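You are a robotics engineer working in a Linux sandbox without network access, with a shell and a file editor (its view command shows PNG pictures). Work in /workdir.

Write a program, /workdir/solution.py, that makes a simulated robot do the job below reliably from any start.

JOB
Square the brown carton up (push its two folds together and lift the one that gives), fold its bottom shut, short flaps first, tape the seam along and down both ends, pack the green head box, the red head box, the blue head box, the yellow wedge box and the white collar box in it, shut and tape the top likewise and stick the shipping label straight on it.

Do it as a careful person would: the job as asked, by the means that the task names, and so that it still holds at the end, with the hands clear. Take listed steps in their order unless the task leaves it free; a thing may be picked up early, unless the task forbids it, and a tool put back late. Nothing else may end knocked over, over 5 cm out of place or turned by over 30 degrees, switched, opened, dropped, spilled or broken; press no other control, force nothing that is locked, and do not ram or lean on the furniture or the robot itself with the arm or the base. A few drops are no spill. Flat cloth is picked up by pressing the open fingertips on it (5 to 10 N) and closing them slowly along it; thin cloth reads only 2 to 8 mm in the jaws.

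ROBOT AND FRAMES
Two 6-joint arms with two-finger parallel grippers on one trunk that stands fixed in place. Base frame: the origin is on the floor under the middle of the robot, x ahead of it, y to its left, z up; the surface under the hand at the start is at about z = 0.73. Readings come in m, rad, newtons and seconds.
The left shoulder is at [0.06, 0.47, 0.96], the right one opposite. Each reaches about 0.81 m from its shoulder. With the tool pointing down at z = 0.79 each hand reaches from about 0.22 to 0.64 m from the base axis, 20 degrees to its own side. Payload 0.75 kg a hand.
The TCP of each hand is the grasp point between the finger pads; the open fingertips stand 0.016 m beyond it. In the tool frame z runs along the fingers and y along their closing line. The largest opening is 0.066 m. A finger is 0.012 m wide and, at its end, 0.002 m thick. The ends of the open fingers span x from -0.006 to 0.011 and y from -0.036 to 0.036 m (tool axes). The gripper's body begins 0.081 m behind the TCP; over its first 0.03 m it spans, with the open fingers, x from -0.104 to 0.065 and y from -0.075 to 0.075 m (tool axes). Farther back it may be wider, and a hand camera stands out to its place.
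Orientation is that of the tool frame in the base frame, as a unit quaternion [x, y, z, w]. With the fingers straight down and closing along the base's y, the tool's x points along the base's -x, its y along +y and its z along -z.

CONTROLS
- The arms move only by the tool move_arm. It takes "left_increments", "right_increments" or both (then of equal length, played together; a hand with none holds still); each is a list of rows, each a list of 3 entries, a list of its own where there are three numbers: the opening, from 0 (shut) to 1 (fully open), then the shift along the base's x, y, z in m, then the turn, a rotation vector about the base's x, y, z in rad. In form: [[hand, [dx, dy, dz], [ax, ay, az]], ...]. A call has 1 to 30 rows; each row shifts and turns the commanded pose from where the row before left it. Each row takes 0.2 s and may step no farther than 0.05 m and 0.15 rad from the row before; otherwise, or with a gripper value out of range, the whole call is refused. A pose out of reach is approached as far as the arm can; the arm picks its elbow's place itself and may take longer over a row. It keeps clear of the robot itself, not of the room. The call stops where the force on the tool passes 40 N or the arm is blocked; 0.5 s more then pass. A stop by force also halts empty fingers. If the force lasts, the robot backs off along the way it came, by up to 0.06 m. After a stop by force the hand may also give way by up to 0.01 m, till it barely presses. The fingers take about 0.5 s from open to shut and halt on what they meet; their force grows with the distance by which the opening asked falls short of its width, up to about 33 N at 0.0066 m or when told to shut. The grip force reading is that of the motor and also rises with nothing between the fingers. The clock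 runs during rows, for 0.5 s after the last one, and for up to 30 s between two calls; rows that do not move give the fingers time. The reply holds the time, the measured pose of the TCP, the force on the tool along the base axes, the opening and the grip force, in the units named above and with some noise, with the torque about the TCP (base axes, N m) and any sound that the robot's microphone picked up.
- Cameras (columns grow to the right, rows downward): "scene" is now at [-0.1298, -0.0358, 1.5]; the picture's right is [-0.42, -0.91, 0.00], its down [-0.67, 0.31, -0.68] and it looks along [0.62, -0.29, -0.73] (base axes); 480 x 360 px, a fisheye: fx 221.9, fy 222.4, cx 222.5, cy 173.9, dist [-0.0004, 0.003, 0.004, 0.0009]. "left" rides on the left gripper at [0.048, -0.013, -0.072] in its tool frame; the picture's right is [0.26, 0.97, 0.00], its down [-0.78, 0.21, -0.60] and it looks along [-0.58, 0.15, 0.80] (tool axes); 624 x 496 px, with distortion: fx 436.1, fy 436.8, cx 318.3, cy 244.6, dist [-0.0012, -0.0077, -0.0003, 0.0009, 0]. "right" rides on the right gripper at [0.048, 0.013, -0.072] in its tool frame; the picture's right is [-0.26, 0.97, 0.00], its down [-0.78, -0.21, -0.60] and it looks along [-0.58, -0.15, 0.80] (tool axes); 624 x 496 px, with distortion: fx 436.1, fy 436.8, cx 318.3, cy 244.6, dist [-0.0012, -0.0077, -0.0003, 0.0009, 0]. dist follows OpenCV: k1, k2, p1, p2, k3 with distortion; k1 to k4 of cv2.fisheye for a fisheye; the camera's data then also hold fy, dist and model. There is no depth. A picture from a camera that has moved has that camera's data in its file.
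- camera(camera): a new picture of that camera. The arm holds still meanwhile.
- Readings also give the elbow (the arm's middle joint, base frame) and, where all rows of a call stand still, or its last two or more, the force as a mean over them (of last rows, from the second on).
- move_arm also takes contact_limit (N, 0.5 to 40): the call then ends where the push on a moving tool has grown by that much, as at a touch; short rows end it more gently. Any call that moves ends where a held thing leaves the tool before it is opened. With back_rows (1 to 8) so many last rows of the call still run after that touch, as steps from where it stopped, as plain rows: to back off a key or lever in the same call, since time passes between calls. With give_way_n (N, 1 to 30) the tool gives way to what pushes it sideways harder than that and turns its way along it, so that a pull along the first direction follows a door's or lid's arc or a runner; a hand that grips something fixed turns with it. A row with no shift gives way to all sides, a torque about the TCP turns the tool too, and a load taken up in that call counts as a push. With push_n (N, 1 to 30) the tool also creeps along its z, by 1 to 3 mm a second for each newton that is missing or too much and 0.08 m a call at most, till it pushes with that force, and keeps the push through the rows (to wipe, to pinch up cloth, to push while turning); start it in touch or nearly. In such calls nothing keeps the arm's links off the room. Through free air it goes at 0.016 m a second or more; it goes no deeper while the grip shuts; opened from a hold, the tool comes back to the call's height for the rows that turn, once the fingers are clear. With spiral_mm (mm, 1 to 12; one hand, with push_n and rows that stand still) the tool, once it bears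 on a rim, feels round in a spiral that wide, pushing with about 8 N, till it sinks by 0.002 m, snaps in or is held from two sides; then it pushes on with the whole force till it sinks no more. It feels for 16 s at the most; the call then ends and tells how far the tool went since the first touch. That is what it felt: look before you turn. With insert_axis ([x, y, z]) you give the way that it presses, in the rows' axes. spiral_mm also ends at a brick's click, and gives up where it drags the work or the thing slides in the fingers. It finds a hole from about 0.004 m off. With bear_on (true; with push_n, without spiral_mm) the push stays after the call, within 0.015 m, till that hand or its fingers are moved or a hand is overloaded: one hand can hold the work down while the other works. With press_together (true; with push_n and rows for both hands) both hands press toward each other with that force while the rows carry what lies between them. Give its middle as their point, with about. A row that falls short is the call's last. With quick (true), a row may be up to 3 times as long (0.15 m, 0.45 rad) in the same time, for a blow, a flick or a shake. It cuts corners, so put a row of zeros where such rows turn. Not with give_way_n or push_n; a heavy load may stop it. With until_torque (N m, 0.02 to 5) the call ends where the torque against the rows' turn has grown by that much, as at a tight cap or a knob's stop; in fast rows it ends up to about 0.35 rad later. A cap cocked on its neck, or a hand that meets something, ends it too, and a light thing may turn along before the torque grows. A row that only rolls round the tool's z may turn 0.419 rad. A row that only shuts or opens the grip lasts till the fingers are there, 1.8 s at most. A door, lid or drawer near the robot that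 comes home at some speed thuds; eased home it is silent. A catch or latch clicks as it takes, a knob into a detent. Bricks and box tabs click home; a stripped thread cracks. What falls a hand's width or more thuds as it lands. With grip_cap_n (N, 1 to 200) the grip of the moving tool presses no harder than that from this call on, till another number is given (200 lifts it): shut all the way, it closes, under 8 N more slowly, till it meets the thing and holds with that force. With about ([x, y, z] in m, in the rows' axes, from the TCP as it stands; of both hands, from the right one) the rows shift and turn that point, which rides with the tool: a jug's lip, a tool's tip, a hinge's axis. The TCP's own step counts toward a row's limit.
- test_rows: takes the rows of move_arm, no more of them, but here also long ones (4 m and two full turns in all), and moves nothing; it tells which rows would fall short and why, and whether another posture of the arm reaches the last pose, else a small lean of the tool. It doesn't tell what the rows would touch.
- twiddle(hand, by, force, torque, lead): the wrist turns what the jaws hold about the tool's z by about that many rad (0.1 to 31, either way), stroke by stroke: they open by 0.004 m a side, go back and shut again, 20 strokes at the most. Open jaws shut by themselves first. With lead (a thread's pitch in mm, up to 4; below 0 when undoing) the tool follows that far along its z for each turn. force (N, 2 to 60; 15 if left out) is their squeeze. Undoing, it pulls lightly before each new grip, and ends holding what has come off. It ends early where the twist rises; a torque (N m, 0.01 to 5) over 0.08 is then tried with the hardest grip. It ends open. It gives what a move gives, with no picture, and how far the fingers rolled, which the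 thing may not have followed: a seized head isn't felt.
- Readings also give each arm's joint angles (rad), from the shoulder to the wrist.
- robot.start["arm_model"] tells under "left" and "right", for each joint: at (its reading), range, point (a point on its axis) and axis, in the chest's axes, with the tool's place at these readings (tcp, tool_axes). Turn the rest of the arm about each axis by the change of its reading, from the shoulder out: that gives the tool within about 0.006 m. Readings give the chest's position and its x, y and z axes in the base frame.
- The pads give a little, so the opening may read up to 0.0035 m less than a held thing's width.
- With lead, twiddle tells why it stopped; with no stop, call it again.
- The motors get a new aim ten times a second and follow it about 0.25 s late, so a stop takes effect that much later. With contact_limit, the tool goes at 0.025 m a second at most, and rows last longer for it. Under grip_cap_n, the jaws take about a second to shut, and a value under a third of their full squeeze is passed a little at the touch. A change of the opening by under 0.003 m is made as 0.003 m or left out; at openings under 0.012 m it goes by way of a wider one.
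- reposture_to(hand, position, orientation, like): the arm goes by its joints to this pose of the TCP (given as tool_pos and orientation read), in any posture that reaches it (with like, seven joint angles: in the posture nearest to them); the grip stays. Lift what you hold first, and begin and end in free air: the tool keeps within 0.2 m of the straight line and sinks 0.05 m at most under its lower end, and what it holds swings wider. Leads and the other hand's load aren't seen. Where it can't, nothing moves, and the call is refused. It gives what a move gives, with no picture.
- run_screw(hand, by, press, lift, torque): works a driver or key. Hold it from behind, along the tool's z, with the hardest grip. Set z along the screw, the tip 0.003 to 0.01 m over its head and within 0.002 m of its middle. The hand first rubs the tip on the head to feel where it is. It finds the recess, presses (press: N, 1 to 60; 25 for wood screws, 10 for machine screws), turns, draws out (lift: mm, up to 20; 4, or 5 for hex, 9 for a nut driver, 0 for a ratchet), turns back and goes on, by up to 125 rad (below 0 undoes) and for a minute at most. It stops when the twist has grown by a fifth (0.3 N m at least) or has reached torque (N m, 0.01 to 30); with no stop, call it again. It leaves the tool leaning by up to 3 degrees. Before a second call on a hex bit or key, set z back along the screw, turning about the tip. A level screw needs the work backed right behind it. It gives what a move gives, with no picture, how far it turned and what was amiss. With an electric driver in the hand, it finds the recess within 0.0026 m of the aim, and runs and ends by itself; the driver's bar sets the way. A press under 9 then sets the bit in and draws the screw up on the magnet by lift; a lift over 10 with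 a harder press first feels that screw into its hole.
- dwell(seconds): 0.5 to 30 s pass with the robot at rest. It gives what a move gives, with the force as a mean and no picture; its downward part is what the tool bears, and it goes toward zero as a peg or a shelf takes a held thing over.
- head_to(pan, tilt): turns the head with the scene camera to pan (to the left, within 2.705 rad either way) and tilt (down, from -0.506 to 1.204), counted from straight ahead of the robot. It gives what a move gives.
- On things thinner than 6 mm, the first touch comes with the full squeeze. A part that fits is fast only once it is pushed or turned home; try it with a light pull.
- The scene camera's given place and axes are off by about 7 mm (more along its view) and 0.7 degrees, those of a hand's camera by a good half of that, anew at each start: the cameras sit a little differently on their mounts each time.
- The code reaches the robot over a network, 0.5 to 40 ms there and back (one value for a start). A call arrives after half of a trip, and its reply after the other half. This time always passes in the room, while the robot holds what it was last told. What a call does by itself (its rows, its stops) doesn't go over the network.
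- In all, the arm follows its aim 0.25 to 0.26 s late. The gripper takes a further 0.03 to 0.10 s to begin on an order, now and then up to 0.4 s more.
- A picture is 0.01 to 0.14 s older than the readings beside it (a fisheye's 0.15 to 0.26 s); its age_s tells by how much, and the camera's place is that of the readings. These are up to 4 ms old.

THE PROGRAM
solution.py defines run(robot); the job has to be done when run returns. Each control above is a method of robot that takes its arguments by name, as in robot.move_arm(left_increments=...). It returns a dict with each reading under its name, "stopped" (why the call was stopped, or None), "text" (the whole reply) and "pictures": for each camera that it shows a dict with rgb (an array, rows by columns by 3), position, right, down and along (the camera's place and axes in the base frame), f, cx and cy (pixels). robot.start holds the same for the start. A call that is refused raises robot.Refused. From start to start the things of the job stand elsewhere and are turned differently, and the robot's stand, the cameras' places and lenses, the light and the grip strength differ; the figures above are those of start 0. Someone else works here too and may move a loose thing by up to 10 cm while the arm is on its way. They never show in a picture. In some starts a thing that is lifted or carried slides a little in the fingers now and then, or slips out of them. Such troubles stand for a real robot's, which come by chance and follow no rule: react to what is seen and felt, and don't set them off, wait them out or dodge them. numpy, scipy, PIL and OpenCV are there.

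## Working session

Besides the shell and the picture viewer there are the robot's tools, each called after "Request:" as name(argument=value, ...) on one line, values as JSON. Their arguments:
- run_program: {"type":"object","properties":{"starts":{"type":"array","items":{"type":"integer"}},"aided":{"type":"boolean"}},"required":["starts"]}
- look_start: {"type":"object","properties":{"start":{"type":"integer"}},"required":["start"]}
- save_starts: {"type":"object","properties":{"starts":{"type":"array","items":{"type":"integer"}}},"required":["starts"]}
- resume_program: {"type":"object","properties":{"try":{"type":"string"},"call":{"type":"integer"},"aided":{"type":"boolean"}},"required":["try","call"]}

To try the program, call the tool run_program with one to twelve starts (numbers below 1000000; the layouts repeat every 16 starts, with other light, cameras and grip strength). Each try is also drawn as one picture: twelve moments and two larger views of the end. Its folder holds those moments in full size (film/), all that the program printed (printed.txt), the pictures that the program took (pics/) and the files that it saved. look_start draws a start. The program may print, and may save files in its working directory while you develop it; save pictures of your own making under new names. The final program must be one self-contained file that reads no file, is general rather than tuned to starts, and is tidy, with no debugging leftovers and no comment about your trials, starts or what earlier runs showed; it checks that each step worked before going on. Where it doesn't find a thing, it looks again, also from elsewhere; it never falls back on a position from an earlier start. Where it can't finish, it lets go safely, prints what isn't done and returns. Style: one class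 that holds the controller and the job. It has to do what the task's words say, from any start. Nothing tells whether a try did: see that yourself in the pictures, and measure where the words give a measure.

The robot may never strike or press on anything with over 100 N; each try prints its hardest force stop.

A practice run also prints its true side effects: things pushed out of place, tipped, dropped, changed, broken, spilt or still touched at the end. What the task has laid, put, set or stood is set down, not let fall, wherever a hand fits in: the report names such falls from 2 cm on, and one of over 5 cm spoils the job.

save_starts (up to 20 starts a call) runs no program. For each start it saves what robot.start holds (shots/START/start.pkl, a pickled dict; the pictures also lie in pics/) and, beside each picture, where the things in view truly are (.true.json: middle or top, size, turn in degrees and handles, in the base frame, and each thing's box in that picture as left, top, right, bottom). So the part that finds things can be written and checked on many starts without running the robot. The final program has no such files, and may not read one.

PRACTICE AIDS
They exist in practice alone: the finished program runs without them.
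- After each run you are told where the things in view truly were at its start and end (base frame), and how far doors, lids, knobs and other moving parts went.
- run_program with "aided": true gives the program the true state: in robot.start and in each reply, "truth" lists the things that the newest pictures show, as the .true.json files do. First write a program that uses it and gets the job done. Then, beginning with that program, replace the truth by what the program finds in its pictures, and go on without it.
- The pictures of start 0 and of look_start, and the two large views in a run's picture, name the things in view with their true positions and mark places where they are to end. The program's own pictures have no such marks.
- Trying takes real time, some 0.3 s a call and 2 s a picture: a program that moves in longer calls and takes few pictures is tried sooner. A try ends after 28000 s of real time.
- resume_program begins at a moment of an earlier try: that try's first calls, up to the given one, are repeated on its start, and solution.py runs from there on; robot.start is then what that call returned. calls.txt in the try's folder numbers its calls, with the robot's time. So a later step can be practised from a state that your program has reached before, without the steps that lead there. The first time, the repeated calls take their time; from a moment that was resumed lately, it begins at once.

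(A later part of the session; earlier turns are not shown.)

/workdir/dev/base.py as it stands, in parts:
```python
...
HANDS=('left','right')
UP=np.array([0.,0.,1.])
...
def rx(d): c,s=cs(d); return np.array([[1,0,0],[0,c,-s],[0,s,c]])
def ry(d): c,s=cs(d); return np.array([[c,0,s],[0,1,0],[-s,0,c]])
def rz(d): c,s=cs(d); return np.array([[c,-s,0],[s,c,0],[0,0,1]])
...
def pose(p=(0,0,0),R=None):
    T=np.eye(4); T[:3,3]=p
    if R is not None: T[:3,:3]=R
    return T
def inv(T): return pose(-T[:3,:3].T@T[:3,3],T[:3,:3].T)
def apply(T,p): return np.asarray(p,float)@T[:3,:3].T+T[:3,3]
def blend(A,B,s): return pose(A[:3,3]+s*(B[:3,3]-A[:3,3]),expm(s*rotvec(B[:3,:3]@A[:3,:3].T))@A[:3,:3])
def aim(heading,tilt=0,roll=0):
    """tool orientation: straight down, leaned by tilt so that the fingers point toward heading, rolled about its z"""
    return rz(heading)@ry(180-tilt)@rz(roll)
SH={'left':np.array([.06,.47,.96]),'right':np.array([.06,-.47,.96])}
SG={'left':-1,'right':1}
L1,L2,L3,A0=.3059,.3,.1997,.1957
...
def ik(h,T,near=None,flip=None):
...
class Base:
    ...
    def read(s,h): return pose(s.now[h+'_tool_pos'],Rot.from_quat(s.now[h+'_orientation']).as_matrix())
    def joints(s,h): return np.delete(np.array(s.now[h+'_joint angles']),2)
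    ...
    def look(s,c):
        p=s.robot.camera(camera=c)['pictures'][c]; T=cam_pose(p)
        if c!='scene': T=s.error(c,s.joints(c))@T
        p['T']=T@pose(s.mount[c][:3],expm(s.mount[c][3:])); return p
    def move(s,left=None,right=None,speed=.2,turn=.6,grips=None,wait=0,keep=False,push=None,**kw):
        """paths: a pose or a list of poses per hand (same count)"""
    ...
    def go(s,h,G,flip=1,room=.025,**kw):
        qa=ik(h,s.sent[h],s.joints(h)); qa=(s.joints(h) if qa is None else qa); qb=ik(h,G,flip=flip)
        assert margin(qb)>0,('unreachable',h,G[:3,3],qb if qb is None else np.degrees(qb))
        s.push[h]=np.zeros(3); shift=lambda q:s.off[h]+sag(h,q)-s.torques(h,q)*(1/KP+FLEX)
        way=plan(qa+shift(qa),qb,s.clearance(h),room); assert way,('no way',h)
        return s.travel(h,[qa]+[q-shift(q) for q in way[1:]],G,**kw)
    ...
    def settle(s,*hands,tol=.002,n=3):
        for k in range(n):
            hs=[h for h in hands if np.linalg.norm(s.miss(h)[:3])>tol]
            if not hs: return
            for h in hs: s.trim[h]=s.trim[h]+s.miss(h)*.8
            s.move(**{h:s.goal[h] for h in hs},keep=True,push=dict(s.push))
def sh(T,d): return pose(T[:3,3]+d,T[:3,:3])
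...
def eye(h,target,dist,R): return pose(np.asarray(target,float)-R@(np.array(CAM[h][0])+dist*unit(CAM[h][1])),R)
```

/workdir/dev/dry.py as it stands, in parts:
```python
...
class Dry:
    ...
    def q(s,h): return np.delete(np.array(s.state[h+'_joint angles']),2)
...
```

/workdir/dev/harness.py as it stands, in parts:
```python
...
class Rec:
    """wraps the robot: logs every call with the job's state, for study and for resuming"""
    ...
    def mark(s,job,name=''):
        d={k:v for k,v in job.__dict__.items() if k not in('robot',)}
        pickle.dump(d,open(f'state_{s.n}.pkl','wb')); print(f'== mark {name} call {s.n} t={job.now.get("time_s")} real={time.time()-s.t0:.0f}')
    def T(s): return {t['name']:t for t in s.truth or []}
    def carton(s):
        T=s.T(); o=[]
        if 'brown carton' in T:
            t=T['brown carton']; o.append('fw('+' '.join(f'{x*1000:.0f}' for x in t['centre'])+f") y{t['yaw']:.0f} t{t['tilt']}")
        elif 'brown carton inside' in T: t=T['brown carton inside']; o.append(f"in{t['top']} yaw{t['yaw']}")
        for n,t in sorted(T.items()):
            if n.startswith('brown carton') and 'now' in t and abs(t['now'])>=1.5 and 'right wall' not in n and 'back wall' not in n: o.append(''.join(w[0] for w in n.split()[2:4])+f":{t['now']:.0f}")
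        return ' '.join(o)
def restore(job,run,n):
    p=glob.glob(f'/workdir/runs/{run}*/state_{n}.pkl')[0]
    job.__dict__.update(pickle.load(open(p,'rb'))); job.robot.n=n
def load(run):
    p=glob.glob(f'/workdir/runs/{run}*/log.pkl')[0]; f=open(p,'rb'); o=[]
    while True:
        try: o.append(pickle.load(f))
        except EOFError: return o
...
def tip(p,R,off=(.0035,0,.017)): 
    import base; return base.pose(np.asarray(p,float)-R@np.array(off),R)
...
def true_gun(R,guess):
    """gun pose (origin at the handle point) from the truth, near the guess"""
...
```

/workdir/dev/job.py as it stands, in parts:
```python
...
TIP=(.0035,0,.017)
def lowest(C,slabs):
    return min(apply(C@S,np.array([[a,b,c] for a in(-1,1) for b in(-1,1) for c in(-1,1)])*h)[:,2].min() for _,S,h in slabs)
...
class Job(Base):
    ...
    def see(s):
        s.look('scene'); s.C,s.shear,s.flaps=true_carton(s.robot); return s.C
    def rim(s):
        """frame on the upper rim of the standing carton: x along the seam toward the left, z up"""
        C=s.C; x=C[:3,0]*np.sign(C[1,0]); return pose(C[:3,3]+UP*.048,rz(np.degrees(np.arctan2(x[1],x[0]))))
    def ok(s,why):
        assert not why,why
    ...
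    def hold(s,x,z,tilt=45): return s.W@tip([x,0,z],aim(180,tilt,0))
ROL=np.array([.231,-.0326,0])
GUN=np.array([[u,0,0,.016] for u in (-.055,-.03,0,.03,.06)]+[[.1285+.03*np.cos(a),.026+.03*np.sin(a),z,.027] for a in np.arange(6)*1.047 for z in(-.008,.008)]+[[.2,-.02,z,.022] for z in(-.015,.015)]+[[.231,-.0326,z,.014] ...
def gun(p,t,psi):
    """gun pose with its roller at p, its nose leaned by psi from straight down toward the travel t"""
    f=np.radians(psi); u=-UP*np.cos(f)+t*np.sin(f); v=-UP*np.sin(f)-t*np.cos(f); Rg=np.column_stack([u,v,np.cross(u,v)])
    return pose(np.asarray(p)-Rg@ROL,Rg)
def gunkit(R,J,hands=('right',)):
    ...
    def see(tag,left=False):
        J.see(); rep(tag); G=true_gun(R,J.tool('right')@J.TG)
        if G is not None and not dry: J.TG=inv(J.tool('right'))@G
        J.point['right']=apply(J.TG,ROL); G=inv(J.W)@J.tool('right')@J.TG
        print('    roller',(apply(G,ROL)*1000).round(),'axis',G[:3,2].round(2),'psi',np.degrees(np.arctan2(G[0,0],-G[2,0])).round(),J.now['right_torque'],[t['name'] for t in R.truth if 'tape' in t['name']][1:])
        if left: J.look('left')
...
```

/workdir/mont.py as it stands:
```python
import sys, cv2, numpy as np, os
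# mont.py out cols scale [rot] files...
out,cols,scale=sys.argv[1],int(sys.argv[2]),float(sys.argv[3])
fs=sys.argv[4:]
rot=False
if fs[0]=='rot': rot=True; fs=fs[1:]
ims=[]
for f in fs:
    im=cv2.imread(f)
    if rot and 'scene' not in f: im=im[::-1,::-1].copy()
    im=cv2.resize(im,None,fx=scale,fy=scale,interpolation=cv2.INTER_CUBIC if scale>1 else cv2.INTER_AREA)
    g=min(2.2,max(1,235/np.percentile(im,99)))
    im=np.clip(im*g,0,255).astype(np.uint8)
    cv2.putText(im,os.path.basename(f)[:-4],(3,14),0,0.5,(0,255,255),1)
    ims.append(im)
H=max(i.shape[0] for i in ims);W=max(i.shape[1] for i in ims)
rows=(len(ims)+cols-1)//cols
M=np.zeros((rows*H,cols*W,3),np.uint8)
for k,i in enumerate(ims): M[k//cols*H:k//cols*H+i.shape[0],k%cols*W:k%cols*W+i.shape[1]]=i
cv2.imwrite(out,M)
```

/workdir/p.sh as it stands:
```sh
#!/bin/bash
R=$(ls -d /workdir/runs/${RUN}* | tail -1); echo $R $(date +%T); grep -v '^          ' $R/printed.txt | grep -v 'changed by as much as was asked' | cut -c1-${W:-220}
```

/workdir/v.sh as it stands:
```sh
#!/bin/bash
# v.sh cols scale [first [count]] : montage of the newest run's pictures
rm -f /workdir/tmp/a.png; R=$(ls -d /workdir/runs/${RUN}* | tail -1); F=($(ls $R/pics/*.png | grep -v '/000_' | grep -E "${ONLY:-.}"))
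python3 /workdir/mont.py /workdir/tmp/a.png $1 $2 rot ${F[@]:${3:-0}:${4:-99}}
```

View /workdir/tmp/a.png

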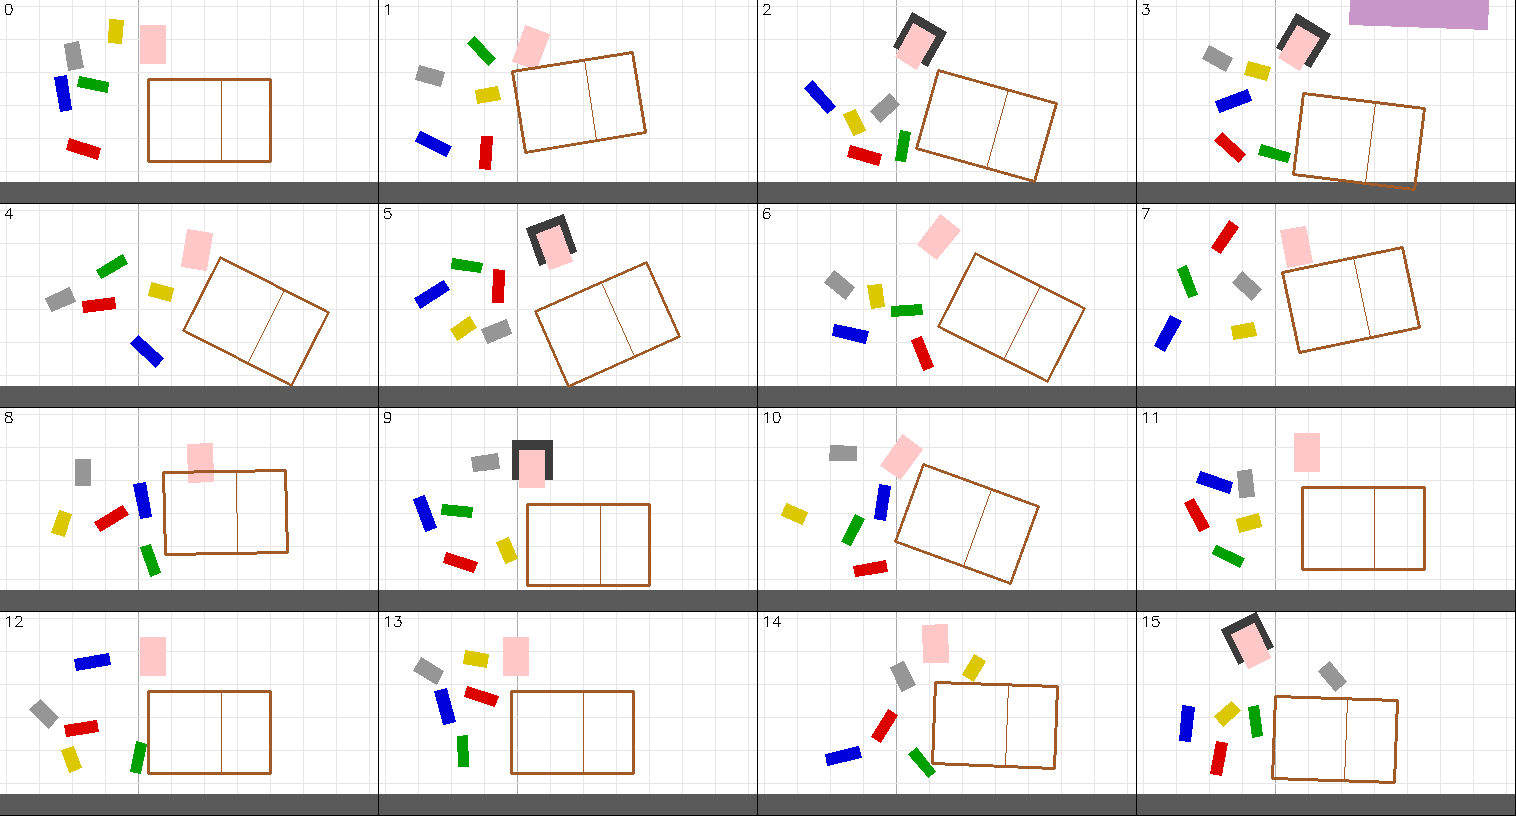

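```bash
cd /workdir; for r in 031 033 034 035 039 042; do echo "--- $r"; cat runs/${r}_start0/x.py | tail -n +3; done
```

```text
--- 031
    R=Rec(robot); J=Job(R); restore(J,'028',123); rep=Job.rep=staticmethod(reporter(R,J)); S={'left':-1,'right':1}
    def F(h,a,r): f=np.radians(a); return J.W[:3,:3]@[0,-S[h]*np.cos(f),-np.sin(f)]*(.05+.23*f)/r
    for a,r in ((15,.048),(35,.047),(55,.047),(72,.048),(90,.05)):
        J.ok(J.move(**{h:J.long(h,S[h],a,r) for h in HANDS},speed=.05,keep=True,push={h:F(h,a,r) for h in HANDS})); J.settle(*HANDS,tol=.005,n=2); J.see(); rep(a); assert 'Dry' in str(robot) or min(J.flaps['fb'],J.flaps['bb'])>a-25
    R.dwell(seconds=10)
    J.ok(J.move(**{h:[J.long(h,S[h],70,.05),J.long(h,S[h],45,.052),sh(J.long(h,S[h],30,.06),UP*.04)] for h in HANDS},speed=.06,keep=True)); J.see(); rep('free'); assert 'Dry' in str(robot) or min(J.flaps['fb'],J.flaps['bb'])>40; J.W=J.rim(); R.mark(J)
    J.ok(J.move(**{h:sh(J.goal[h],UP*.01-J.W[:3,0]*SG[h]*.06) for h in HANDS},grips={'left':1}))
    G=pose([.32,-.584,.759],rz(10)); J.grip['right']=.7; H=pose([.052,0,-.005],aim(0,30,0)); J.TG=inv(H)
    J.ok(J.go("right",sh(G@H,UP*.07))); J.settle('right'); print('#',np.degrees(J.joints('right')).round())
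    J.ok(J.move(right=G@H,speed=.08,keep=True)); J.settle('right',n=2)
    J.ok(J.move(grips={'right':0},wait=4,keep=True)); J.see(); rep('gun'); print(gunerr(R,J)); R.mark(J); J.W=J.rim()
    J.ok(J.move(left=J.hold(.06,.07))); J.settle('left')
    J.ok(J.move(left=J.hold(.06,.002),speed=.04,keep=True,push={'left':-UP*13})); J.see(); rep('hold'); R.mark(J)
    J.load['right']=np.column_stack([apply(J.TG,GUN[:,:3]),GUN[:,3]]); J.weight['right']=np.r_[apply(J.TG,[.1,.01,0]),5]; J.point['right']=apply(J.TG,ROL)
    N=np.array([.24,0,-.029]); P=[G@pose(N+[-.06*a/60,0,.002+.0003*a],ry(a))@pose(-N)@H for a in range(0,61,10)]
    J.ok(J.move(right=sh(G@H,UP*.03),speed=.15)); J.ok(J.go('right',sh(P[-1],UP*.06))); J.see(); rep('up'); print(gunerr(R,J)); R.mark(J)
    t=J.W[:3,0]; at=lambda x,z,psi:gun(apply(J.W,[x,0,z]),t,psi)@H
    J.ok(J.go('right',at(-.16,-.05,15))); J.settle('right'); J.see(); rep('near'); print(gunerr(R,J)); R.mark(J)
--- 033
    R=Rec(robot); J=Job(R); restore(J,'031',164); rep=Job.rep=staticmethod(reporter(R,J,('right',))); dry='Dry' in str(robot)
    J.TG=inv(pose([.052,0,-.005],aim(0,22,0))); J.W=J.rim()
    t=J.W[:3,0]; at=lambda x,z,psi:gun(apply(J.W,[x,0,z]),t,psi)@inv(J.TG)
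    def see(tag,left=False):
        J.see(); rep(tag); G=true_gun(R,J.tool('right')@J.TG)
        if G is not None and not dry: J.TG=inv(J.tool('right'))@G
        J.point['right']=apply(J.TG,ROL); G=inv(J.W)@J.tool('right')@J.TG
        print('    roller',(apply(G,ROL)*1000).round(),'axis',G[:3,2].round(2),'psi',np.degrees(np.arctan2(G[0,0],-G[2,0])).round(),J.now['right_torque'],[t['name'] for t in R.truth if 'tape' in t['name']][1:])
        if left: J.look('left')
    see('start')
    J.ok(J.move(right=at(-.145,-.055,25),keep=True)); J.settle('right'); see('near',1); J.ok(J.move(right=at(-.14,-.055,25),keep=True)); J.settle('right'); R.mark(J)
    J.ok(J.move(right=at(-.125,-.055,25),speed=.04,keep=True,push={'right':t*8},wait=4)); see('wall')
    J.ok(J.move(right=at(-.125,-.025,25),speed=.04,keep=True,push={'right':t*8})); see('up')
    J.ok(J.move(right=at(-.125,.008,25),speed=.04,keep=True,push={'right':t*5})); see('up',1); R.mark(J)
    J.ok(J.move(right=[at(-.122,.022,20),at(-.10,.022,10)],speed=.04,keep=True)); J.settle('right'); see('corner',1)
    J.ok(J.move(right=at(-.1,.0135,0),speed=.04,keep=True,push={'right':-UP*8}))
    J.ok(J.move(right=at(-.04,.0135,0),speed=.04,keep=True,push={'right':-UP*8})); see('top',1); R.mark(J)
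--- 034
    R=Rec(robot); J=Job(R); restore(J,'033',186); rep,at,see=gunkit(R,J,HANDS); t=J.W[:3,0]
    J.ok(J.move(right=at(0,.0135,10),speed=.04,keep=True,push={'right':-UP*8})); see('top')
    J.ok(J.move(left=J.hold(.07,.03),speed=.04,keep=True,wait=3)); see('left off',1); R.mark(J)
    J.ok(J.move(left=J.hold(.2,.05),keep=True)); J.look('left')
    J.ok(J.move(right=at(.06,.0135,20),speed=.04,keep=True,push={'right':-UP*8})); see('top',1)
    J.ok(J.move(right=at(.1,.0135,20),speed=.04,keep=True,push={'right':-UP*8})); see('top',1); R.mark(J)
    print('#',np.degrees(J.joints('right')).round())
--- 035
    R=Rec(robot); J=Job(R); restore(J,'034',191); rep,at,see=gunkit(R,J,HANDS); t=J.W[:3,0]
    side=lambda z:J.W@tip([.06,-.056,z],aim(142,58,0))
    J.ok(J.move(left=[J.hold(.1,.04),side(.035)],grips={'left':.15})); J.settle('left')
    J.ok(J.move(left=side(.002),speed=.04,keep=True,push={'left':-UP*11})); see('side',1); print('#',np.degrees(J.joints('left')).round())
    J.ok(J.move(right=at(.105,.0135,25),speed=.04,keep=True,push={'right':-UP*7})); see('top'); R.mark(J)
    J.ok(J.move(right=at(.11,.018,25),speed=.04,keep=True))
    J.ok(J.move(right=at(.175,.02,28),speed=.04,keep=True)); see('over'); R.mark(J)
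    for x,z,psi in ((.175,.005,28),(.172,-.008,30),(.168,-.025,35)):
        J.ok(J.move(right=at(x,z,psi),speed=.04,keep=True)); see('cut')
    print('#',np.degrees(J.joints('right')).round()); R.mark(J)
--- 039
    R=Rec(robot); J=Job(R); restore(J,'035',202); rep,at,see=gunkit(R,J,HANDS); t=J.W[:3,0]
    for z in (.035,.05,.065,.08):
        J.ok(J.move(right=at(.175,z,28),speed=.04,keep=True)); rep(z)
    J.ok(J.move(right=at(-.05,.08,15),keep=True)); J.ok(J.move(left=sh(J.goal['left'],UP*.04+t*.04)))
    G=pose([.32,-.584,.759],rz(10)); H=inv(J.TG); N=np.array([.24,0,-.029]); P=[G@pose(N+[-.06*a/60,0,.002+.0003*a],ry(a))@pose(-N)@H for a in range(0,61,10)]
    J.ok(J.go('right',sh(P[-1],UP*.06))); J.ok(J.go('right',sh(G@H,UP*.03))); J.settle('right'); see('above')
    J.ok(J.move(right=G@inv(J.TG),speed=.04,keep=True,wait=1)); see('down'); J.weight['right']=np.zeros(4)
    J.ok(J.move(grips={'right':.7},keep=True,wait=3)); J.ok(J.move(right=sh(J.goal['right'],UP*.07),keep=True)); J.load['right']=None; J.point['right']=np.array(TIP); J.see(); print(R.T().get('red tape gun')); R.mark(J)
    flip(J,(.32,-.13,90),rep); R.mark(J)
--- 042
    R=Rec(robot); J=Job(R); restore(J,'039',210); rep,at,see=gunkit(R,J,HANDS)
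    J.now=R.dwell(seconds=.5); rep(); J.anchor('right',sh(J.read('right'),-UP*.012)); J.ok(J.move(grips={'right':.7},wait=3)); J.ok(J.move(right=sh(J.goal['right'],UP*.1))); J.see(); print(R.T().get('red tape gun')); R.mark(J)
    flip(J,(.345,-.115,112),rep); R.mark(J)
    splay(J,rep); R.mark(J)
```

```bash
cd /workdir; for f in $(grep -l "tape gun" runs/*/pics/*right*.true.json runs/*/pics/*left*.true.json 2>/dev/null | head -30); do echo -n "$f "; done; echo; python3 - <<'EOF'
import sys; sys.path.insert(0,'dev')
import harness,glob,os
for r in sorted(glob.glob('runs/*/log.pkl')):
    run=r.split('/')[1][:3]; o=[]
    try:
        for n,name,kw,rep in harness.load(run):
            if name=='camera' and kw['camera']!='scene':
                t=[t for t in rep.get('truth',[]) if t['name']=='red tape gun']
                if t: o.append(f"{n}{kw['camera'][0]}")
    except Exception as e: pass
    if o: print(run,o)
EOF
```

```text
005 ['2l', '3r', '5l', '6r', '15l', '16r', '22l', '23r']
007 ['27l', '28r']
008 ['53l']
011 ['46l']
012 ['4r', '13l']
014 ['10l', '13l', '17l', '21l']
015 ['15l', '20l', '24l', '28l']
016 ['18l', '20l', '25l', '28l']
033 ['169l', '177l', '182l', '186l']
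034 ['191l', '193l', '196l', '199l']
035 ['197l']
037 ['206l', '208l', '211l']
```

```bash
cd /workdir; python3 - <<'EOF'
import sys; sys.path.insert(0,'dev')
import harness,cv2,numpy as np
o=[]
for run,ns in (('012',(4,)),('005',(3,6,16,23)),('033',(169,186)),('034',(196,)),('037',(206,))):
    for n,name,kw,rep in harness.load(run):
        if name=='camera' and n in ns:
            im=rep['pictures'][kw['camera']]['rgb'][::-1,::-1,::-1]; im=np.clip(im*min(2.2,max(1,235/np.percentile(im,99))),0,255).astype(np.uint8); im=cv2.resize(im,None,fx=.75,fy=.75,interpolation=cv2.INTER_AREA); cv2.putText(im,f'{run} {n}',(3,14),0,.5,(0,255,255)); o.append(im)
cv2.imwrite('tmp/a.png',np.vstack([np.hstack(o[i:i+3]) for i in (0,3,6)]))
EOF
```

```text
(no output)
```

View /workdir/tmp/a.png

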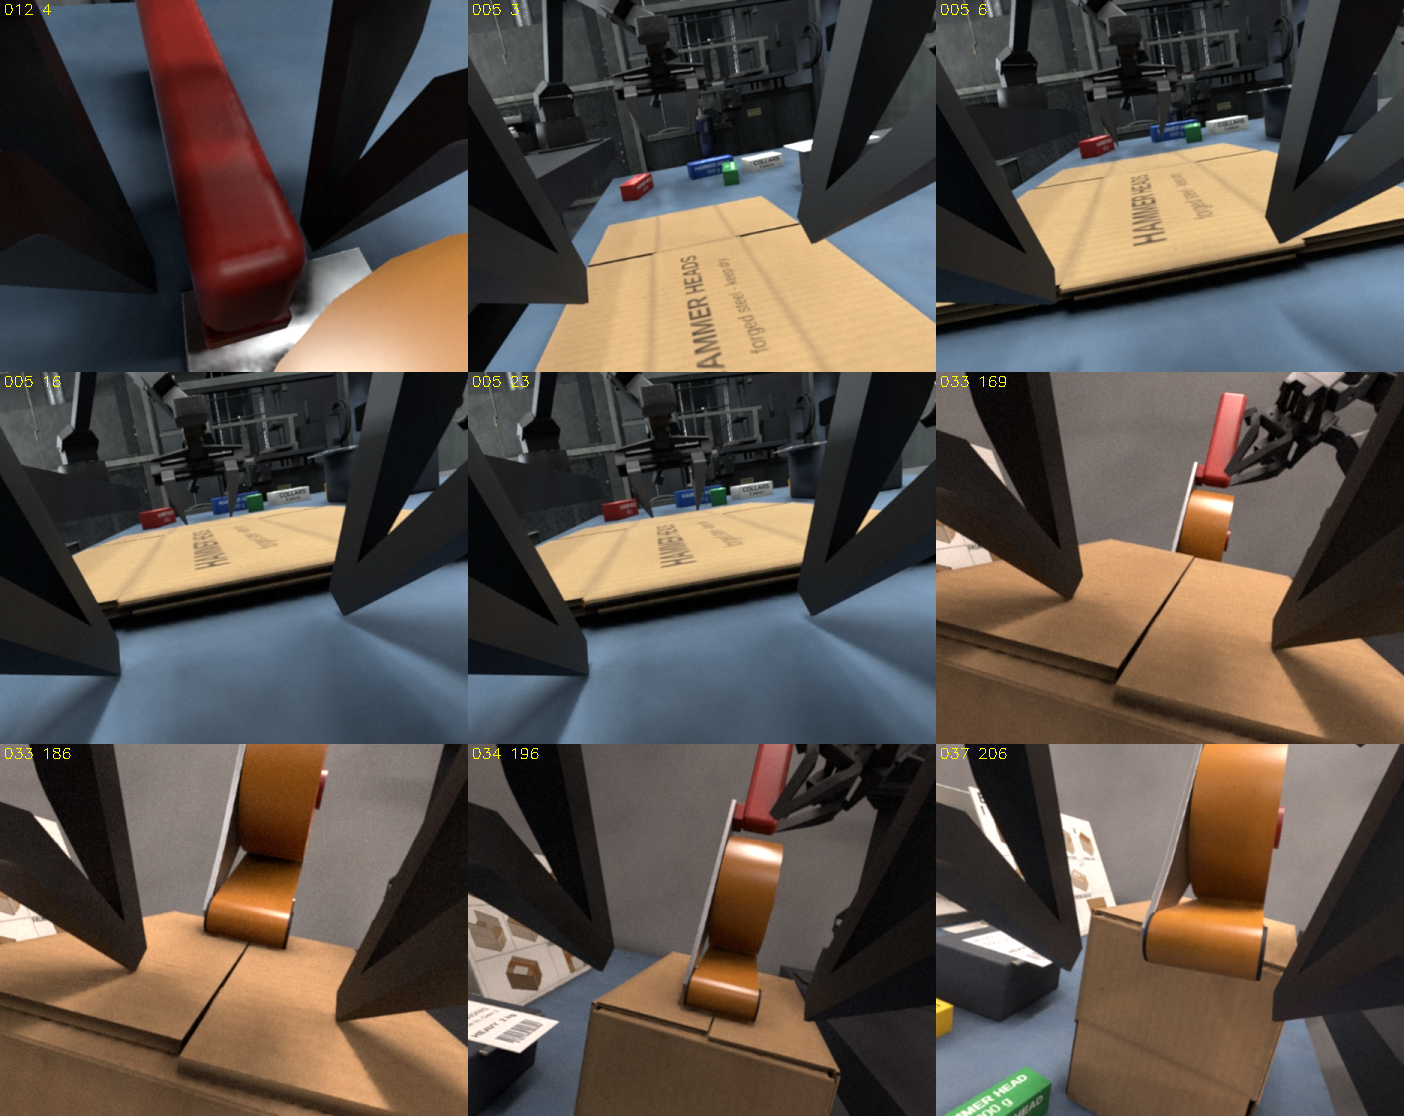

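```bash
cd /workdir; cat >> dev/job.py <<'EOF'
def carry(J,to,roll,r0,z=-.068):
    J.point={h:np.array(TIP) for h in HANDS}; slabs=vis.carton(J.shear,J.flaps); A=J.rim()@pose([0,0,z]); held=inv(A)@J.C
    hands=lambda A,ang,out=0:{h:A@tip([-SG[h]*(.1145+out),0,0],aim(180 if h=='left' else 0,82,SG[h]*(ang+r0))) for h in HANDS}
    J.grip={h:0. for h in HANDS}; sq=lambda A,F=10:{h:A[:3,0]*SG[h]*F for h in HANDS}
    for h in HANDS: J.ok(J.go(h,hands(sh(A,UP*.02),0,.03)[h]))
    J.ok(J.move(**hands(A,0,.008),speed=.1)); J.settle(*HANDS)
    J.ok(J.move(**hands(A,0),speed=.03,keep=True,wait=1,push=sq(A))); path=[]
    for u in np.linspace(0,1,19):
        G=blend(A,pose([to[0],to[1],A[2,3]],rz(to[2])),u); ang=roll*u; G[2,3]+=.73+(.025 if u<1 else -.004)-lowest(G@pose(R=rx(ang))@held,slabs); path.append((hands(G,ang),sq(G)))
    J.ok(J.move(**{h:[p[h] for p,_ in path] for h in HANDS},push={h:[f[h] for _,f in path] for h in HANDS},speed=.08,turn=.4,keep=True))
    J.ok(J.move(**hands(G,roll,.03),speed=.05,keep=True)); J.ok(J.move(**hands(sh(G,UP*.06),roll,.04)))
EOF
cat > dev/x.py <<'EOF'
from job import *
def run(robot):
    R=Rec(robot); J=Job(R); restore(J,'044',223); rep,at,see=gunkit(R,J,HANDS); dry='Dry' in str(robot)
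    carry(J,(.34,-.22,97),0,235); J.see(); rep('carried'); J.W=pose([.34,-.22,.902],rz(97)) if dry else J.rim(); t=J.W[:3,0]
    if dry: J.C=J.W@pose([0,0,-.048],rx(180))
    t=R.T().get('red tape gun'); print(t); G=pose([.32,-.584,.759],rz(10))
    if not dry: G=true_gun(R,G)
    t=J.W[:3,0]; J.grip['right']=1; J.grip['left']=1
    J.ok(J.go('right',eye('right',apply(G,[.14,0,0]),.27,aim(0,0,0)))); J.look('right')
    J.ok(J.go('left',J.hold(.06,.07))); J.settle('left')
    J.grip['right']=.7; H=pose([.052,0,-.005],aim(0,30,0)); J.TG=inv(H)
    J.ok(J.go("right",sh(G@H,UP*.07))); J.settle('right')
    J.ok(J.move(right=G@H,speed=.08,keep=True)); J.settle('right',n=2)
    J.ok(J.move(grips={'right':0},wait=4,keep=True)); J.look('right'); rep('gun'); R.mark(J)
    J.ok(J.move(left=J.hold(.06,.002),speed=.04,keep=True,push={'left':-UP*13}))
    J.load['right']=np.column_stack([apply(J.TG,GUN[:,:3]),GUN[:,3]]); J.weight['right']=np.r_[apply(J.TG,[.1,.01,0]),5]; J.point['right']=apply(J.TG,ROL)
    N=np.array([.24,0,-.029]); P=[G@pose(N+[-.06*a/60,0,.002+.0003*a],ry(a))@pose(-N)@H for a in range(0,61,10)]
    J.ok(J.move(right=sh(G@H,UP*.03),speed=.15)); J.ok(J.go('right',sh(P[-1],UP*.06))); see('up')
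    J.ok(J.go('right',at(-.16,-.05,20))); J.settle('right'); see('near'); J.look('right')
    J.ok(J.move(right=at(-.14,-.06,25),keep=True)); J.settle('right'); R.mark(J)
    J.ok(J.move(right=at(-.125,-.06,25),speed=.04,keep=True,push={'right':t*8},wait=4)); see('wall')
    J.ok(J.move(right=at(-.125,.008,25),speed=.04,keep=True,push={'right':t*6}))
    J.ok(J.move(right=[at(-.122,.022,20),at(-.10,.022,10)],speed=.04,keep=True)); J.settle('right'); see('corner')
    J.ok(J.move(right=at(-.1,.0135,0),speed=.04,keep=True,push={'right':-UP*8}))
    J.ok(J.move(right=at(-.01,.0135,0),speed=.04,keep=True,push={'right':-UP*8})); see('top')
    side=lambda z:J.W@tip([.06,-.056,z],aim(142,58,0))
    J.ok(J.move(left=J.hold(.07,.03),speed=.04,keep=True)); J.ok(J.move(left=[J.hold(.1,.04),side(.035)],grips={'left':.15})); J.settle('left')
    J.ok(J.move(left=side(.002),speed=.04,keep=True,push={'left':-UP*11}))
    J.ok(J.move(right=at(.105,.0135,0),speed=.04,keep=True,push={'right':-UP*7})); see('top',1); R.mark(J)
    J.ok(J.move(right=[at(.125,.018,-8),at(.14,.005,-15),at(.14,-.008,-20)],speed=.04,keep=True)); J.settle('right'); see('over',1); R.mark(J)
    for z in (-.01,-.025,-.04,-.06):
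        J.ok(J.move(right=at(.125,z,-20),speed=.04,keep=True,push={'right':-t*6})); see(z,1)
    print('#',np.degrees(J.joints('right')).round()); R.mark(J)
EOF
python3 dev/dry.py | head -5
```

```text
Traceback (most recent call last):
  File "/workdir/dev/dry.py", line 37, in <module>
    with contextlib.redirect_stdout(b): x.run(Dry(run,int(n)))
                                        ~~~~~^^^^^^^^^^^^^^^^^
  File "/workdir/dev/x.py", line 23, in run
    J.ok(J.move(right=[at(-.122,.022,20),at(-.10,.022,10)],speed=.04,keep=True)); J.settle('right'); see('corner')
         ~~~~~~^^^^^^^^^^^^^^^^^^^^^^^^^^^^^^^^^^^^^^^^^^^^^^^^^^^^^^^^^^^^^^^^
  File "/workdir/dev/base.py", line 172, in move
    s.now=s.robot.move_arm(**rows,**kw)
          ~~~~~~~~~~~~~~~~^^^^^^^^^^^^^
  File "/workdir/dev/harness.py", line 10, in call
    r=fn(**kw); s.n+=1
  File "/workdir/dev/dry.py", line 23, in move_arm
    assert margin(q)>0,('DRY out of reach',h,i,T[:3,3],None if q is None else np.degrees(q).round())
           ^^^^^^^^^^^
AssertionError: ('DRY out of reach', 'right', 7, array([ 0.3694, -0.4021,  1.0964]), array([  9., -42., 138.,  15.,  22., 185.]))
```

```bash
cd /workdir; sed -i 's/(.34,-.22,97)/(.345,-.16,108)/; s/pose(\[.34,-.22,.902\],rz(97))/pose([.345,-.16,.902],rz(108))/' dev/x.py; python3 dev/dry.py 2>&1| tail -3;  python3 - <<'EOF'
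import sys; sys.path.insert(0,'dev')
from job import *
for tilt in (38,):
  H=pose([.052,0,-.005],aim(0,tilt,0))
  for c in ((.345,-.16,108),(.345,-.12,110),(.34,-.2,105)):
    for top in (.902,.83):
        W=pose([c[0],c[1],top],rz(c[2])); o=[]; q=None
        for x,z,psi in ((-.14,-.06,25),(-.125,.01,25),(-.1,.0135,0),(0,.0135,0),(.105,.0135,0),(.14,0,-20),(.125,-.06,-20),(.125,-.06,-45)):
            T=gun(apply(W,[x,0,z]),W[:3,0],psi)@H; q=ik('right',T,q,1); w=np.linalg.norm(T[:3,3]-T[:3,2]*L3-SH['right'])
            o.append(f"{w:.2f}"+('' if q is None else str(np.degrees(q[3:]).round().astype(int))))
        print(c,top,*o)
EOF
```

```text
    assert margin(q)>0,('DRY out of reach',h,i,T[:3,3],None if q is None else np.degrees(q).round())
           ^^^^^^^^^^^
AssertionError: ('DRY out of reach', 'right', 8, array([ 0.4072, -0.3276,  1.098 ]), array([ 20., -29., 131.,  17.,  17., 182.]))
(0.345, -0.16, 108) 0.902 0.27[ 77  34 110] 0.31[ 56  38 138] 0.34[-27  35 215] 0.38[-44  45 241] 0.44[-49  56 252] 0.53[-55  78 241] 0.49[-57  71 251] 0.58[-64  93 227]
(0.345, -0.16, 108) 0.83 0.24[104  34  78] 0.27[ 78  31 111] 0.29[-43  22 233] 0.33[-57  36 258] 0.40[-58  48 266] 0.50[-57  71 251] 0.47[-61  65 261] 0.57[-63  89 236]
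(0.345, -0.12, 110) 0.902 0.28[ 79  28 113] 0.32[ 53  32 144] 0.36[-32  36 221] 0.40[-45  46 242] 0.46[-48  56 250] 0.56[-54  80 236] 0.52[-56  72 247] 0.61
(0.345, -0.12, 110) 0.83 0.25[111  30  76] 0.28[ 81  25 113] 0.32[-48  24 240] 0.36[-57  37 259] 0.43[-56  48 264] 0.53[-56  73 247] 0.50[-60  66 257] 0.60[-64  93 226]
(0.34, -0.2, 105) 0.902 0.26[ 75  40 108] 0.30[ 58  44 133] 0.32[-23  35 209] 0.35[-44  46 241] 0.41[-50  56 254] 0.50[-55  78 244] 0.46[-58  71 254] 0.55[-63  92 233]
(0.34, -0.2, 105) 0.83 0.23[98 39 79] 0.25[ 76  37 109] 0.27[-37  22 225] 0.31[-57  37 258] 0.37[-59  48 268] 0.47[-58  71 255] 0.44[-62  65 265] 0.54[-63  88 242]
```

```bash
cd /workdir; python3 - <<'EOF'
import sys; sys.path.insert(0,'dev')
from job import *
for tilt in (38,22):
  H=pose([.052,0,-.005],aim(0,tilt,0))
  for c in ((.345,-.12,90),(.345,-.12,110),(.345,-.2,90),(.33,-.12,100)):
    for top in (.902,.83):
        W=pose([c[0],c[1],top],rz(c[2])); o=[]; q=None
        for x,z,psi in ((-.14,-.06,15),(-.14,-.06,5),(-.14,-.06,-5),(-.125,.01,5),(-.1,.0135,0),(.125,-.06,-20),(.125,-.06,-30)):
            T=gun(apply(W,[x,0,z]),W[:3,0],psi)@H; q=ik('right',T,None,1); w=np.linalg.norm(T[:3,3]-T[:3,2]*L3-SH['right'])
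            o.append(f"{w:.2f}"+('' if q is None else str(np.degrees(q[3:]).round().astype(int))))
        print(tilt,c,top,*o)
EOF
```

```text
38 (0.345, -0.12, 90) 0.902 0.23[-54  25 -94] 0.27[-58  41 -92] 0.31[-59  53 -94] 0.33[ -48   52 -106] 0.36[ -51   60 -103] 0.59[ -55   94 -118] 0.63
38 (0.345, -0.12, 90) 0.83 0.19[-102   21  -42] 0.23[-80  34 -64] 0.27[-72  47 -74] 0.28[-59  43 -89] 0.32[-59  52 -88] 0.57[ -55   86 -107] 0.62
38 (0.345, -0.12, 110) 0.902 0.29[ 53  16 138] 0.30[ -13   14 -158] 0.31[ -49   25 -125] 0.35[ -12   29 -158] 0.36[ -32   36 -139] 0.52[ -56   72 -113] 0.56[ -58   82 -123]
38 (0.345, -0.12, 110) 0.83 0.25[120  15  69] 0.26[-136    5  -35] 0.27[-88  19 -83] 0.30[ -25   14 -145] 0.32[ -48   24 -120] 0.50[ -60   66 -103] 0.54[ -60   77 -113]
38 (0.345, -0.2, 90) 0.902 0.21[   8   17 -170] 0.23[ -43   29 -119] 0.26[ -56   44 -106] 0.30[ -34   43 -128] 0.32[ -45   53 -116] 0.52[ -55   83 -106] 0.56[ -57   92 -117]
38 (0.345, -0.2, 90) 0.83 0.16[157   5  40] 0.19[-84  19 -75] 0.21[-76  36 -80] 0.24[ -48   31 -111] 0.27[ -56   43 -100] 0.50[-57  76 -96] 0.54[ -57   86 -108]
38 (0.33, -0.12, 100) 0.902 0.24[ -16   12 -143] 0.27[ -50   27 -111] 0.30[ -58   41 -104] 0.33[ -37   40 -124] 0.35[ -46   49 -116] 0.55[ -55   83 -113] 0.59[ -58   95 -128]
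38 (0.33, -0.12, 100) 0.83 0.20[-158    9    0] 0.23[-91  20 -66] 0.26[-79  35 -79] 0.27[ -54   29 -105] 0.30[-58  40 -99] 0.54[ -57   77 -103] 0.58[ -58   89 -117]
22 (0.345, -0.12, 90) 0.902 0.19[-100   39  -43] 0.23[-90  49 -58] 0.26[-84  57 -68] 0.28[-76  53 -78] 0.32[-75  60 -81] 0.56[ -70   84 -103] 0.60[ -71   91 -122]
22 (0.345, -0.12, 90) 0.83 0.16[-125   48  -10] 0.20[-107   52  -31] 0.23[-96  57 -46] 0.24[-89  51 -56] 0.28[-84  57 -63] 0.54[-72  80 -94] 0.58[ -71   88 -111]
22 (0.345, -0.12, 110) 0.902 0.24[157  18  35] 0.25[-149   15  -21] 0.26[-114   24  -60] 0.29[-72  12 -99] 0.31[-76  24 -96] 0.48[-77  66 -96] 0.51[ -76   72 -107]
22 (0.345, -0.12, 110) 0.83 0.21[168  37  23] 0.22[-166   33   -3] 0.23[-141   35  -30] 0.25[-139   17  -30] 0.27[-112   25  -56] 0.47[-82  64 -84] 0.50[-79  70 -97]
22 (0.345, -0.2, 90) 0.902 0.16[-126   13  -33] 0.18[-94  31 -66] 0.21[-88  46 -74] 0.24[-70  38 -93] 0.27[-73  50 -90] 0.48[-72  78 -92] 0.52[ -72   84 -105]
22 (0.345, -0.2, 90) 0.83 0.12[-163   38    6] 0.14[-128   41  -25] 0.17[-109   49  -43] 0.19[-94  36 -63] 0.22[-88  48 -67] 0.47[-75  75 -82] 0.51[-73  81 -95]
22 (0.33, -0.12, 100) 0.902 0.20[-131   20  -25] 0.22[-103   31  -56] 0.25[-93  43 -69] 0.28[-76  35 -86] 0.30[-76  46 -87] 0.52[-72  76 -98] 0.55[ -72   82 -112]
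22 (0.33, -0.12, 100) 0.83 0.17[-156   40    3] 0.19[-130   41  -23] 0.22[-112   47  -42] 0.23[-102   35  -55] 0.26[-93  44 -63] 0.50[-75  73 -88] 0.54[ -74   79 -103]
```

```bash
cd /workdir; sed -i 's/(.345,-.16,108)/(.335,-.17,95)/; s/pose(\[.345,-.16,.902\],rz(108))/pose([.335,-.17,.902],rz(95))/; s/-.16,-.05,20/-.16,-.05,0/; s/-.06,25)/-.06,0)/g; s/.008,25)/.008,0)/; s/.022,20)/.022,0)/; s/.022,10)/.022,0)/' dev/x.py; python3 dev/dry.py 2>&1| tail -3
```

```text
    assert margin(q)>0,('DRY out of reach',h,i,T[:3,3],None if q is None else np.degrees(q).round())
           ^^^^^^^^^^^
AssertionError: ('DRY out of reach', 'left', 6, array([ 0.3921, -0.0956,  0.952 ]), None)
```

```bash
cd /workdir; sed -i 's/tip(\[.06,-.056,z\],aim(142,58,0))/tip([.08,-.058,z],aim(148,66,-40))/' dev/x.py; python3 - <<'EOF'
s=open('/workdir/dev/x.py').read()
s=s.replace("J.hold(.06,","J.hold(.07,").replace("see(z,1)","see(z,z<-.03)")
open('/workdir/dev/x.py','w').write(s)
EOF
python3 dev/dry.py 2>&1| tail -3
```

```text
dry ok
# [ 77.  29.  78. -63.  80. -99.]
```

Request:
resume_program(try="runs/044_start0", call=223, aided=true)

```text
start 0: the program ran to its end; ended at 407 s after 10 calls; force stops 0; side effects: none; picture: runs/049_start0/film.png
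truly, at the start (base frame, m): brown carton middle [0.355, -0.14, 0.732], turned -90.0 degrees; green head box middle [0.464, 0.138, 0.745], turned -101.0 degrees; brown carton inside top [0.313, -0.14, 0.808], turned -90.0 degrees; red head box middle [0.269, 0.167, 0.746], turned -108.0 degrees; blue head box middle [0.437, 0.229, 0.747], turned -171.0 degrees; yellow wedge box middle [0.625, 0.069, 0.745], turned 177.0 degrees; white collar box middle [0.55, 0.196, 0.744], turned 10.0 degrees; shipping label middle [0.585, -0.045, 0.805], turned -90.0 degrees; brown carton left wall middle [0.355, -0.105, 0.738], turned to 2.0 degrees (shut 90.0, open 0.0); brown carton left bottom flap middle [0.273, -0.105, 0.738], turned to 0.0 degrees (shut 90.0, open 0.0); brown carton front bottom flap middle [0.269, -0.14, 0.732], turned to 0.0 degrees (shut 90.0, open 0.0); brown carton left top flap middle [0.437, -0.105, 0.738], turned to 0.0 degrees (shut 90.0, open 0.0); brown carton back bottom flap middle [0.269, -0.29, 0.741], turned to 0.0 degrees (shut 90.0, open 0.0); brown carton back wall middle [0.355, -0.29, 0.741], turned to 178.0 degrees (shut 90.0, open 0.0); brown carton front top flap middle [0.441, -0.14, 0.732], turned to 0.0 degrees (shut 90.0, open 0.0); brown carton back top flap middle [0.441, -0.29, 0.741], turned to 0.0 degrees (shut 90.0, open 0.0)
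truly, at the end (base frame, m): brown carton middle [0.263, -0.166, 0.854], turned -88.0 degrees; green head box middle [0.464, 0.138, 0.745], turned -101.0 degrees; brown carton inside top [0.339, -0.163, 0.896], turned -88.0 degrees; red head box middle [0.269, 0.167, 0.746], turned -108.0 degrees; blue head box middle [0.437, 0.229, 0.747], turned -171.0 degrees; yellow wedge box middle [0.625, 0.069, 0.745], turned 177.0 degrees; white collar box middle [0.55, 0.196, 0.744], turned 10.0 degrees; shipping label middle [0.585, -0.045, 0.805], turned -90.0 degrees; brown carton right wall middle [0.344, -0.278, 0.854], turned to 87.5 degrees (shut 90.0, open 0.0); brown carton left wall middle [0.336, -0.055, 0.854], turned to 87.5 degrees (shut 90.0, open 0.0); brown carton left bottom flap middle [0.335, -0.093, 0.895], turned to 94.5 degrees (shut 90.0, open 0.0); brown carton right bottom flap middle [0.344, -0.24, 0.896], turned to 93.1 degrees (shut 90.0, open 0.0); brown carton right top flap middle [0.344, -0.278, 0.772], turned to -0.0 degrees (shut 90.0, open 0.0); brown carton left top flap middle [0.336, -0.055, 0.772], turned to -0.0 degrees (shut 90.0, open 0.0); brown carton front bottom flap middle [0.301, -0.165, 0.902], turned to 90.4 degrees (shut 90.0, open 0.0); brown carton back bottom flap middle [0.378, -0.168, 0.902], turned to 90.3 degrees (shut 90.0, open 0.0)
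truly, parts that move: brown carton left wall turns from 90 (shut) to 0 (open) degrees: 2 at the start, 2 to 87.5 on the way, 87.5 at the end; brown carton left bottom flap turns from 90 (shut) to 0 (open) degrees: 0 at the start, 0 to 94.5 on the way, 94.5 at the end; brown carton front bottom flap turns from 90 (shut) to 0 (open) degrees: 0 at the start, 0 to 90.4 on the way, 90.4 at the end; brown carton left top flap turns from 90 (shut) to 0 (open) degrees: 0 at the start, 0 to 0 on the way, -0 at the end; brown carton back bottom flap turns from 90 (shut) to 0 (open) degrees: 0 at the start, 0 to 90.4 on the way, 90.3 at the end; brown carton back wall turns from 90 (shut) to 0 (open) degrees: 178 at the start, 92.5 to 178 on the way, 92.5 at the end; brown carton front top flap turns from 90 (shut) to 0 (open) degrees: 0 at the start, 0 to 0.6 on the way, 0.6 at the end; brown carton back top flap turns from 90 (shut) to 0 (open) degrees: 0 at the start, 0 to 0.7 on the way, 0.7 at the end
233 carried L(319 2 897) e(2 1 7) F(2 -3 -2) w0 R(346 -340 882) e(-1 1 -8) F(3 0 -3) w0 | C(340 -167 854) x(-4 100 -0) z(0 -0 -100) sh87.5 fb90 bb90 lb94
None
FAILED TypeError("'NoneType' object is not subscriptable") ['run:9', 'apply:20']
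                                                                                                                                                                                                                                                                                                                                                                                                                                                                                                                                                                                                                                                                                                                                                                                                                                                                                                                                                                                                                                                                                                                                                                                                                                                                                                                                                                                                                                                                                                                                                            .
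```

```bash
cd /workdir; ./p.sh; ONLY='left|right' ./v.sh 3 0.7
```

```text
/workdir/runs/049_start0 12:35:23
233 carried L(319 2 897) e(2 1 7) F(2 -3 -2) w0 R(346 -340 882) e(-1 1 -8) F(3 0 -3) w0 | C(340 -167 854) x(-4 100 -0) z(0 -0 -100) sh87.5 fb90 bb90 lb94
None
FAILED TypeError("'NoneType' object is not subscriptable") ['run:9', 'apply:20']Traceback (most recent call last):
  File "/workdir/mont.py", line 16, in <module>
    H=max(i.shape[0] for i in ims);W=max(i.shape[1] for i in ims)
ValueError: max() iterable argument is empty
```

View /workdir/tmp/a.png

```text
The path /workdir/tmp/a.png does not exist. Please provide a valid path.
```

```bash
cd /workdir; python3 - <<'EOF'
s=open('/workdir/dev/x.py').read()
s=s.replace("""    t=R.T().get('red tape gun'); print(t); G=pose([.32,-.584,.759],rz(10))
    if not dry: G=true_gun(R,G)
""","    G=pose([.32,-.584,.759],rz(10))\n").replace("aim(0,0,0)))); J.look('right')\n","aim(0,0,0)))); J.look('right'); R.mark(J)\n    if not dry: G=true_gun(R,G); print(G[:3])\n")
open('/workdir/dev/x.py','w').write(s)
EOF
python3 dev/dry.py 2>&1| tail -3
```

```text
dry ok
# [ 77.  29.  78. -63.  80. -99.]
```

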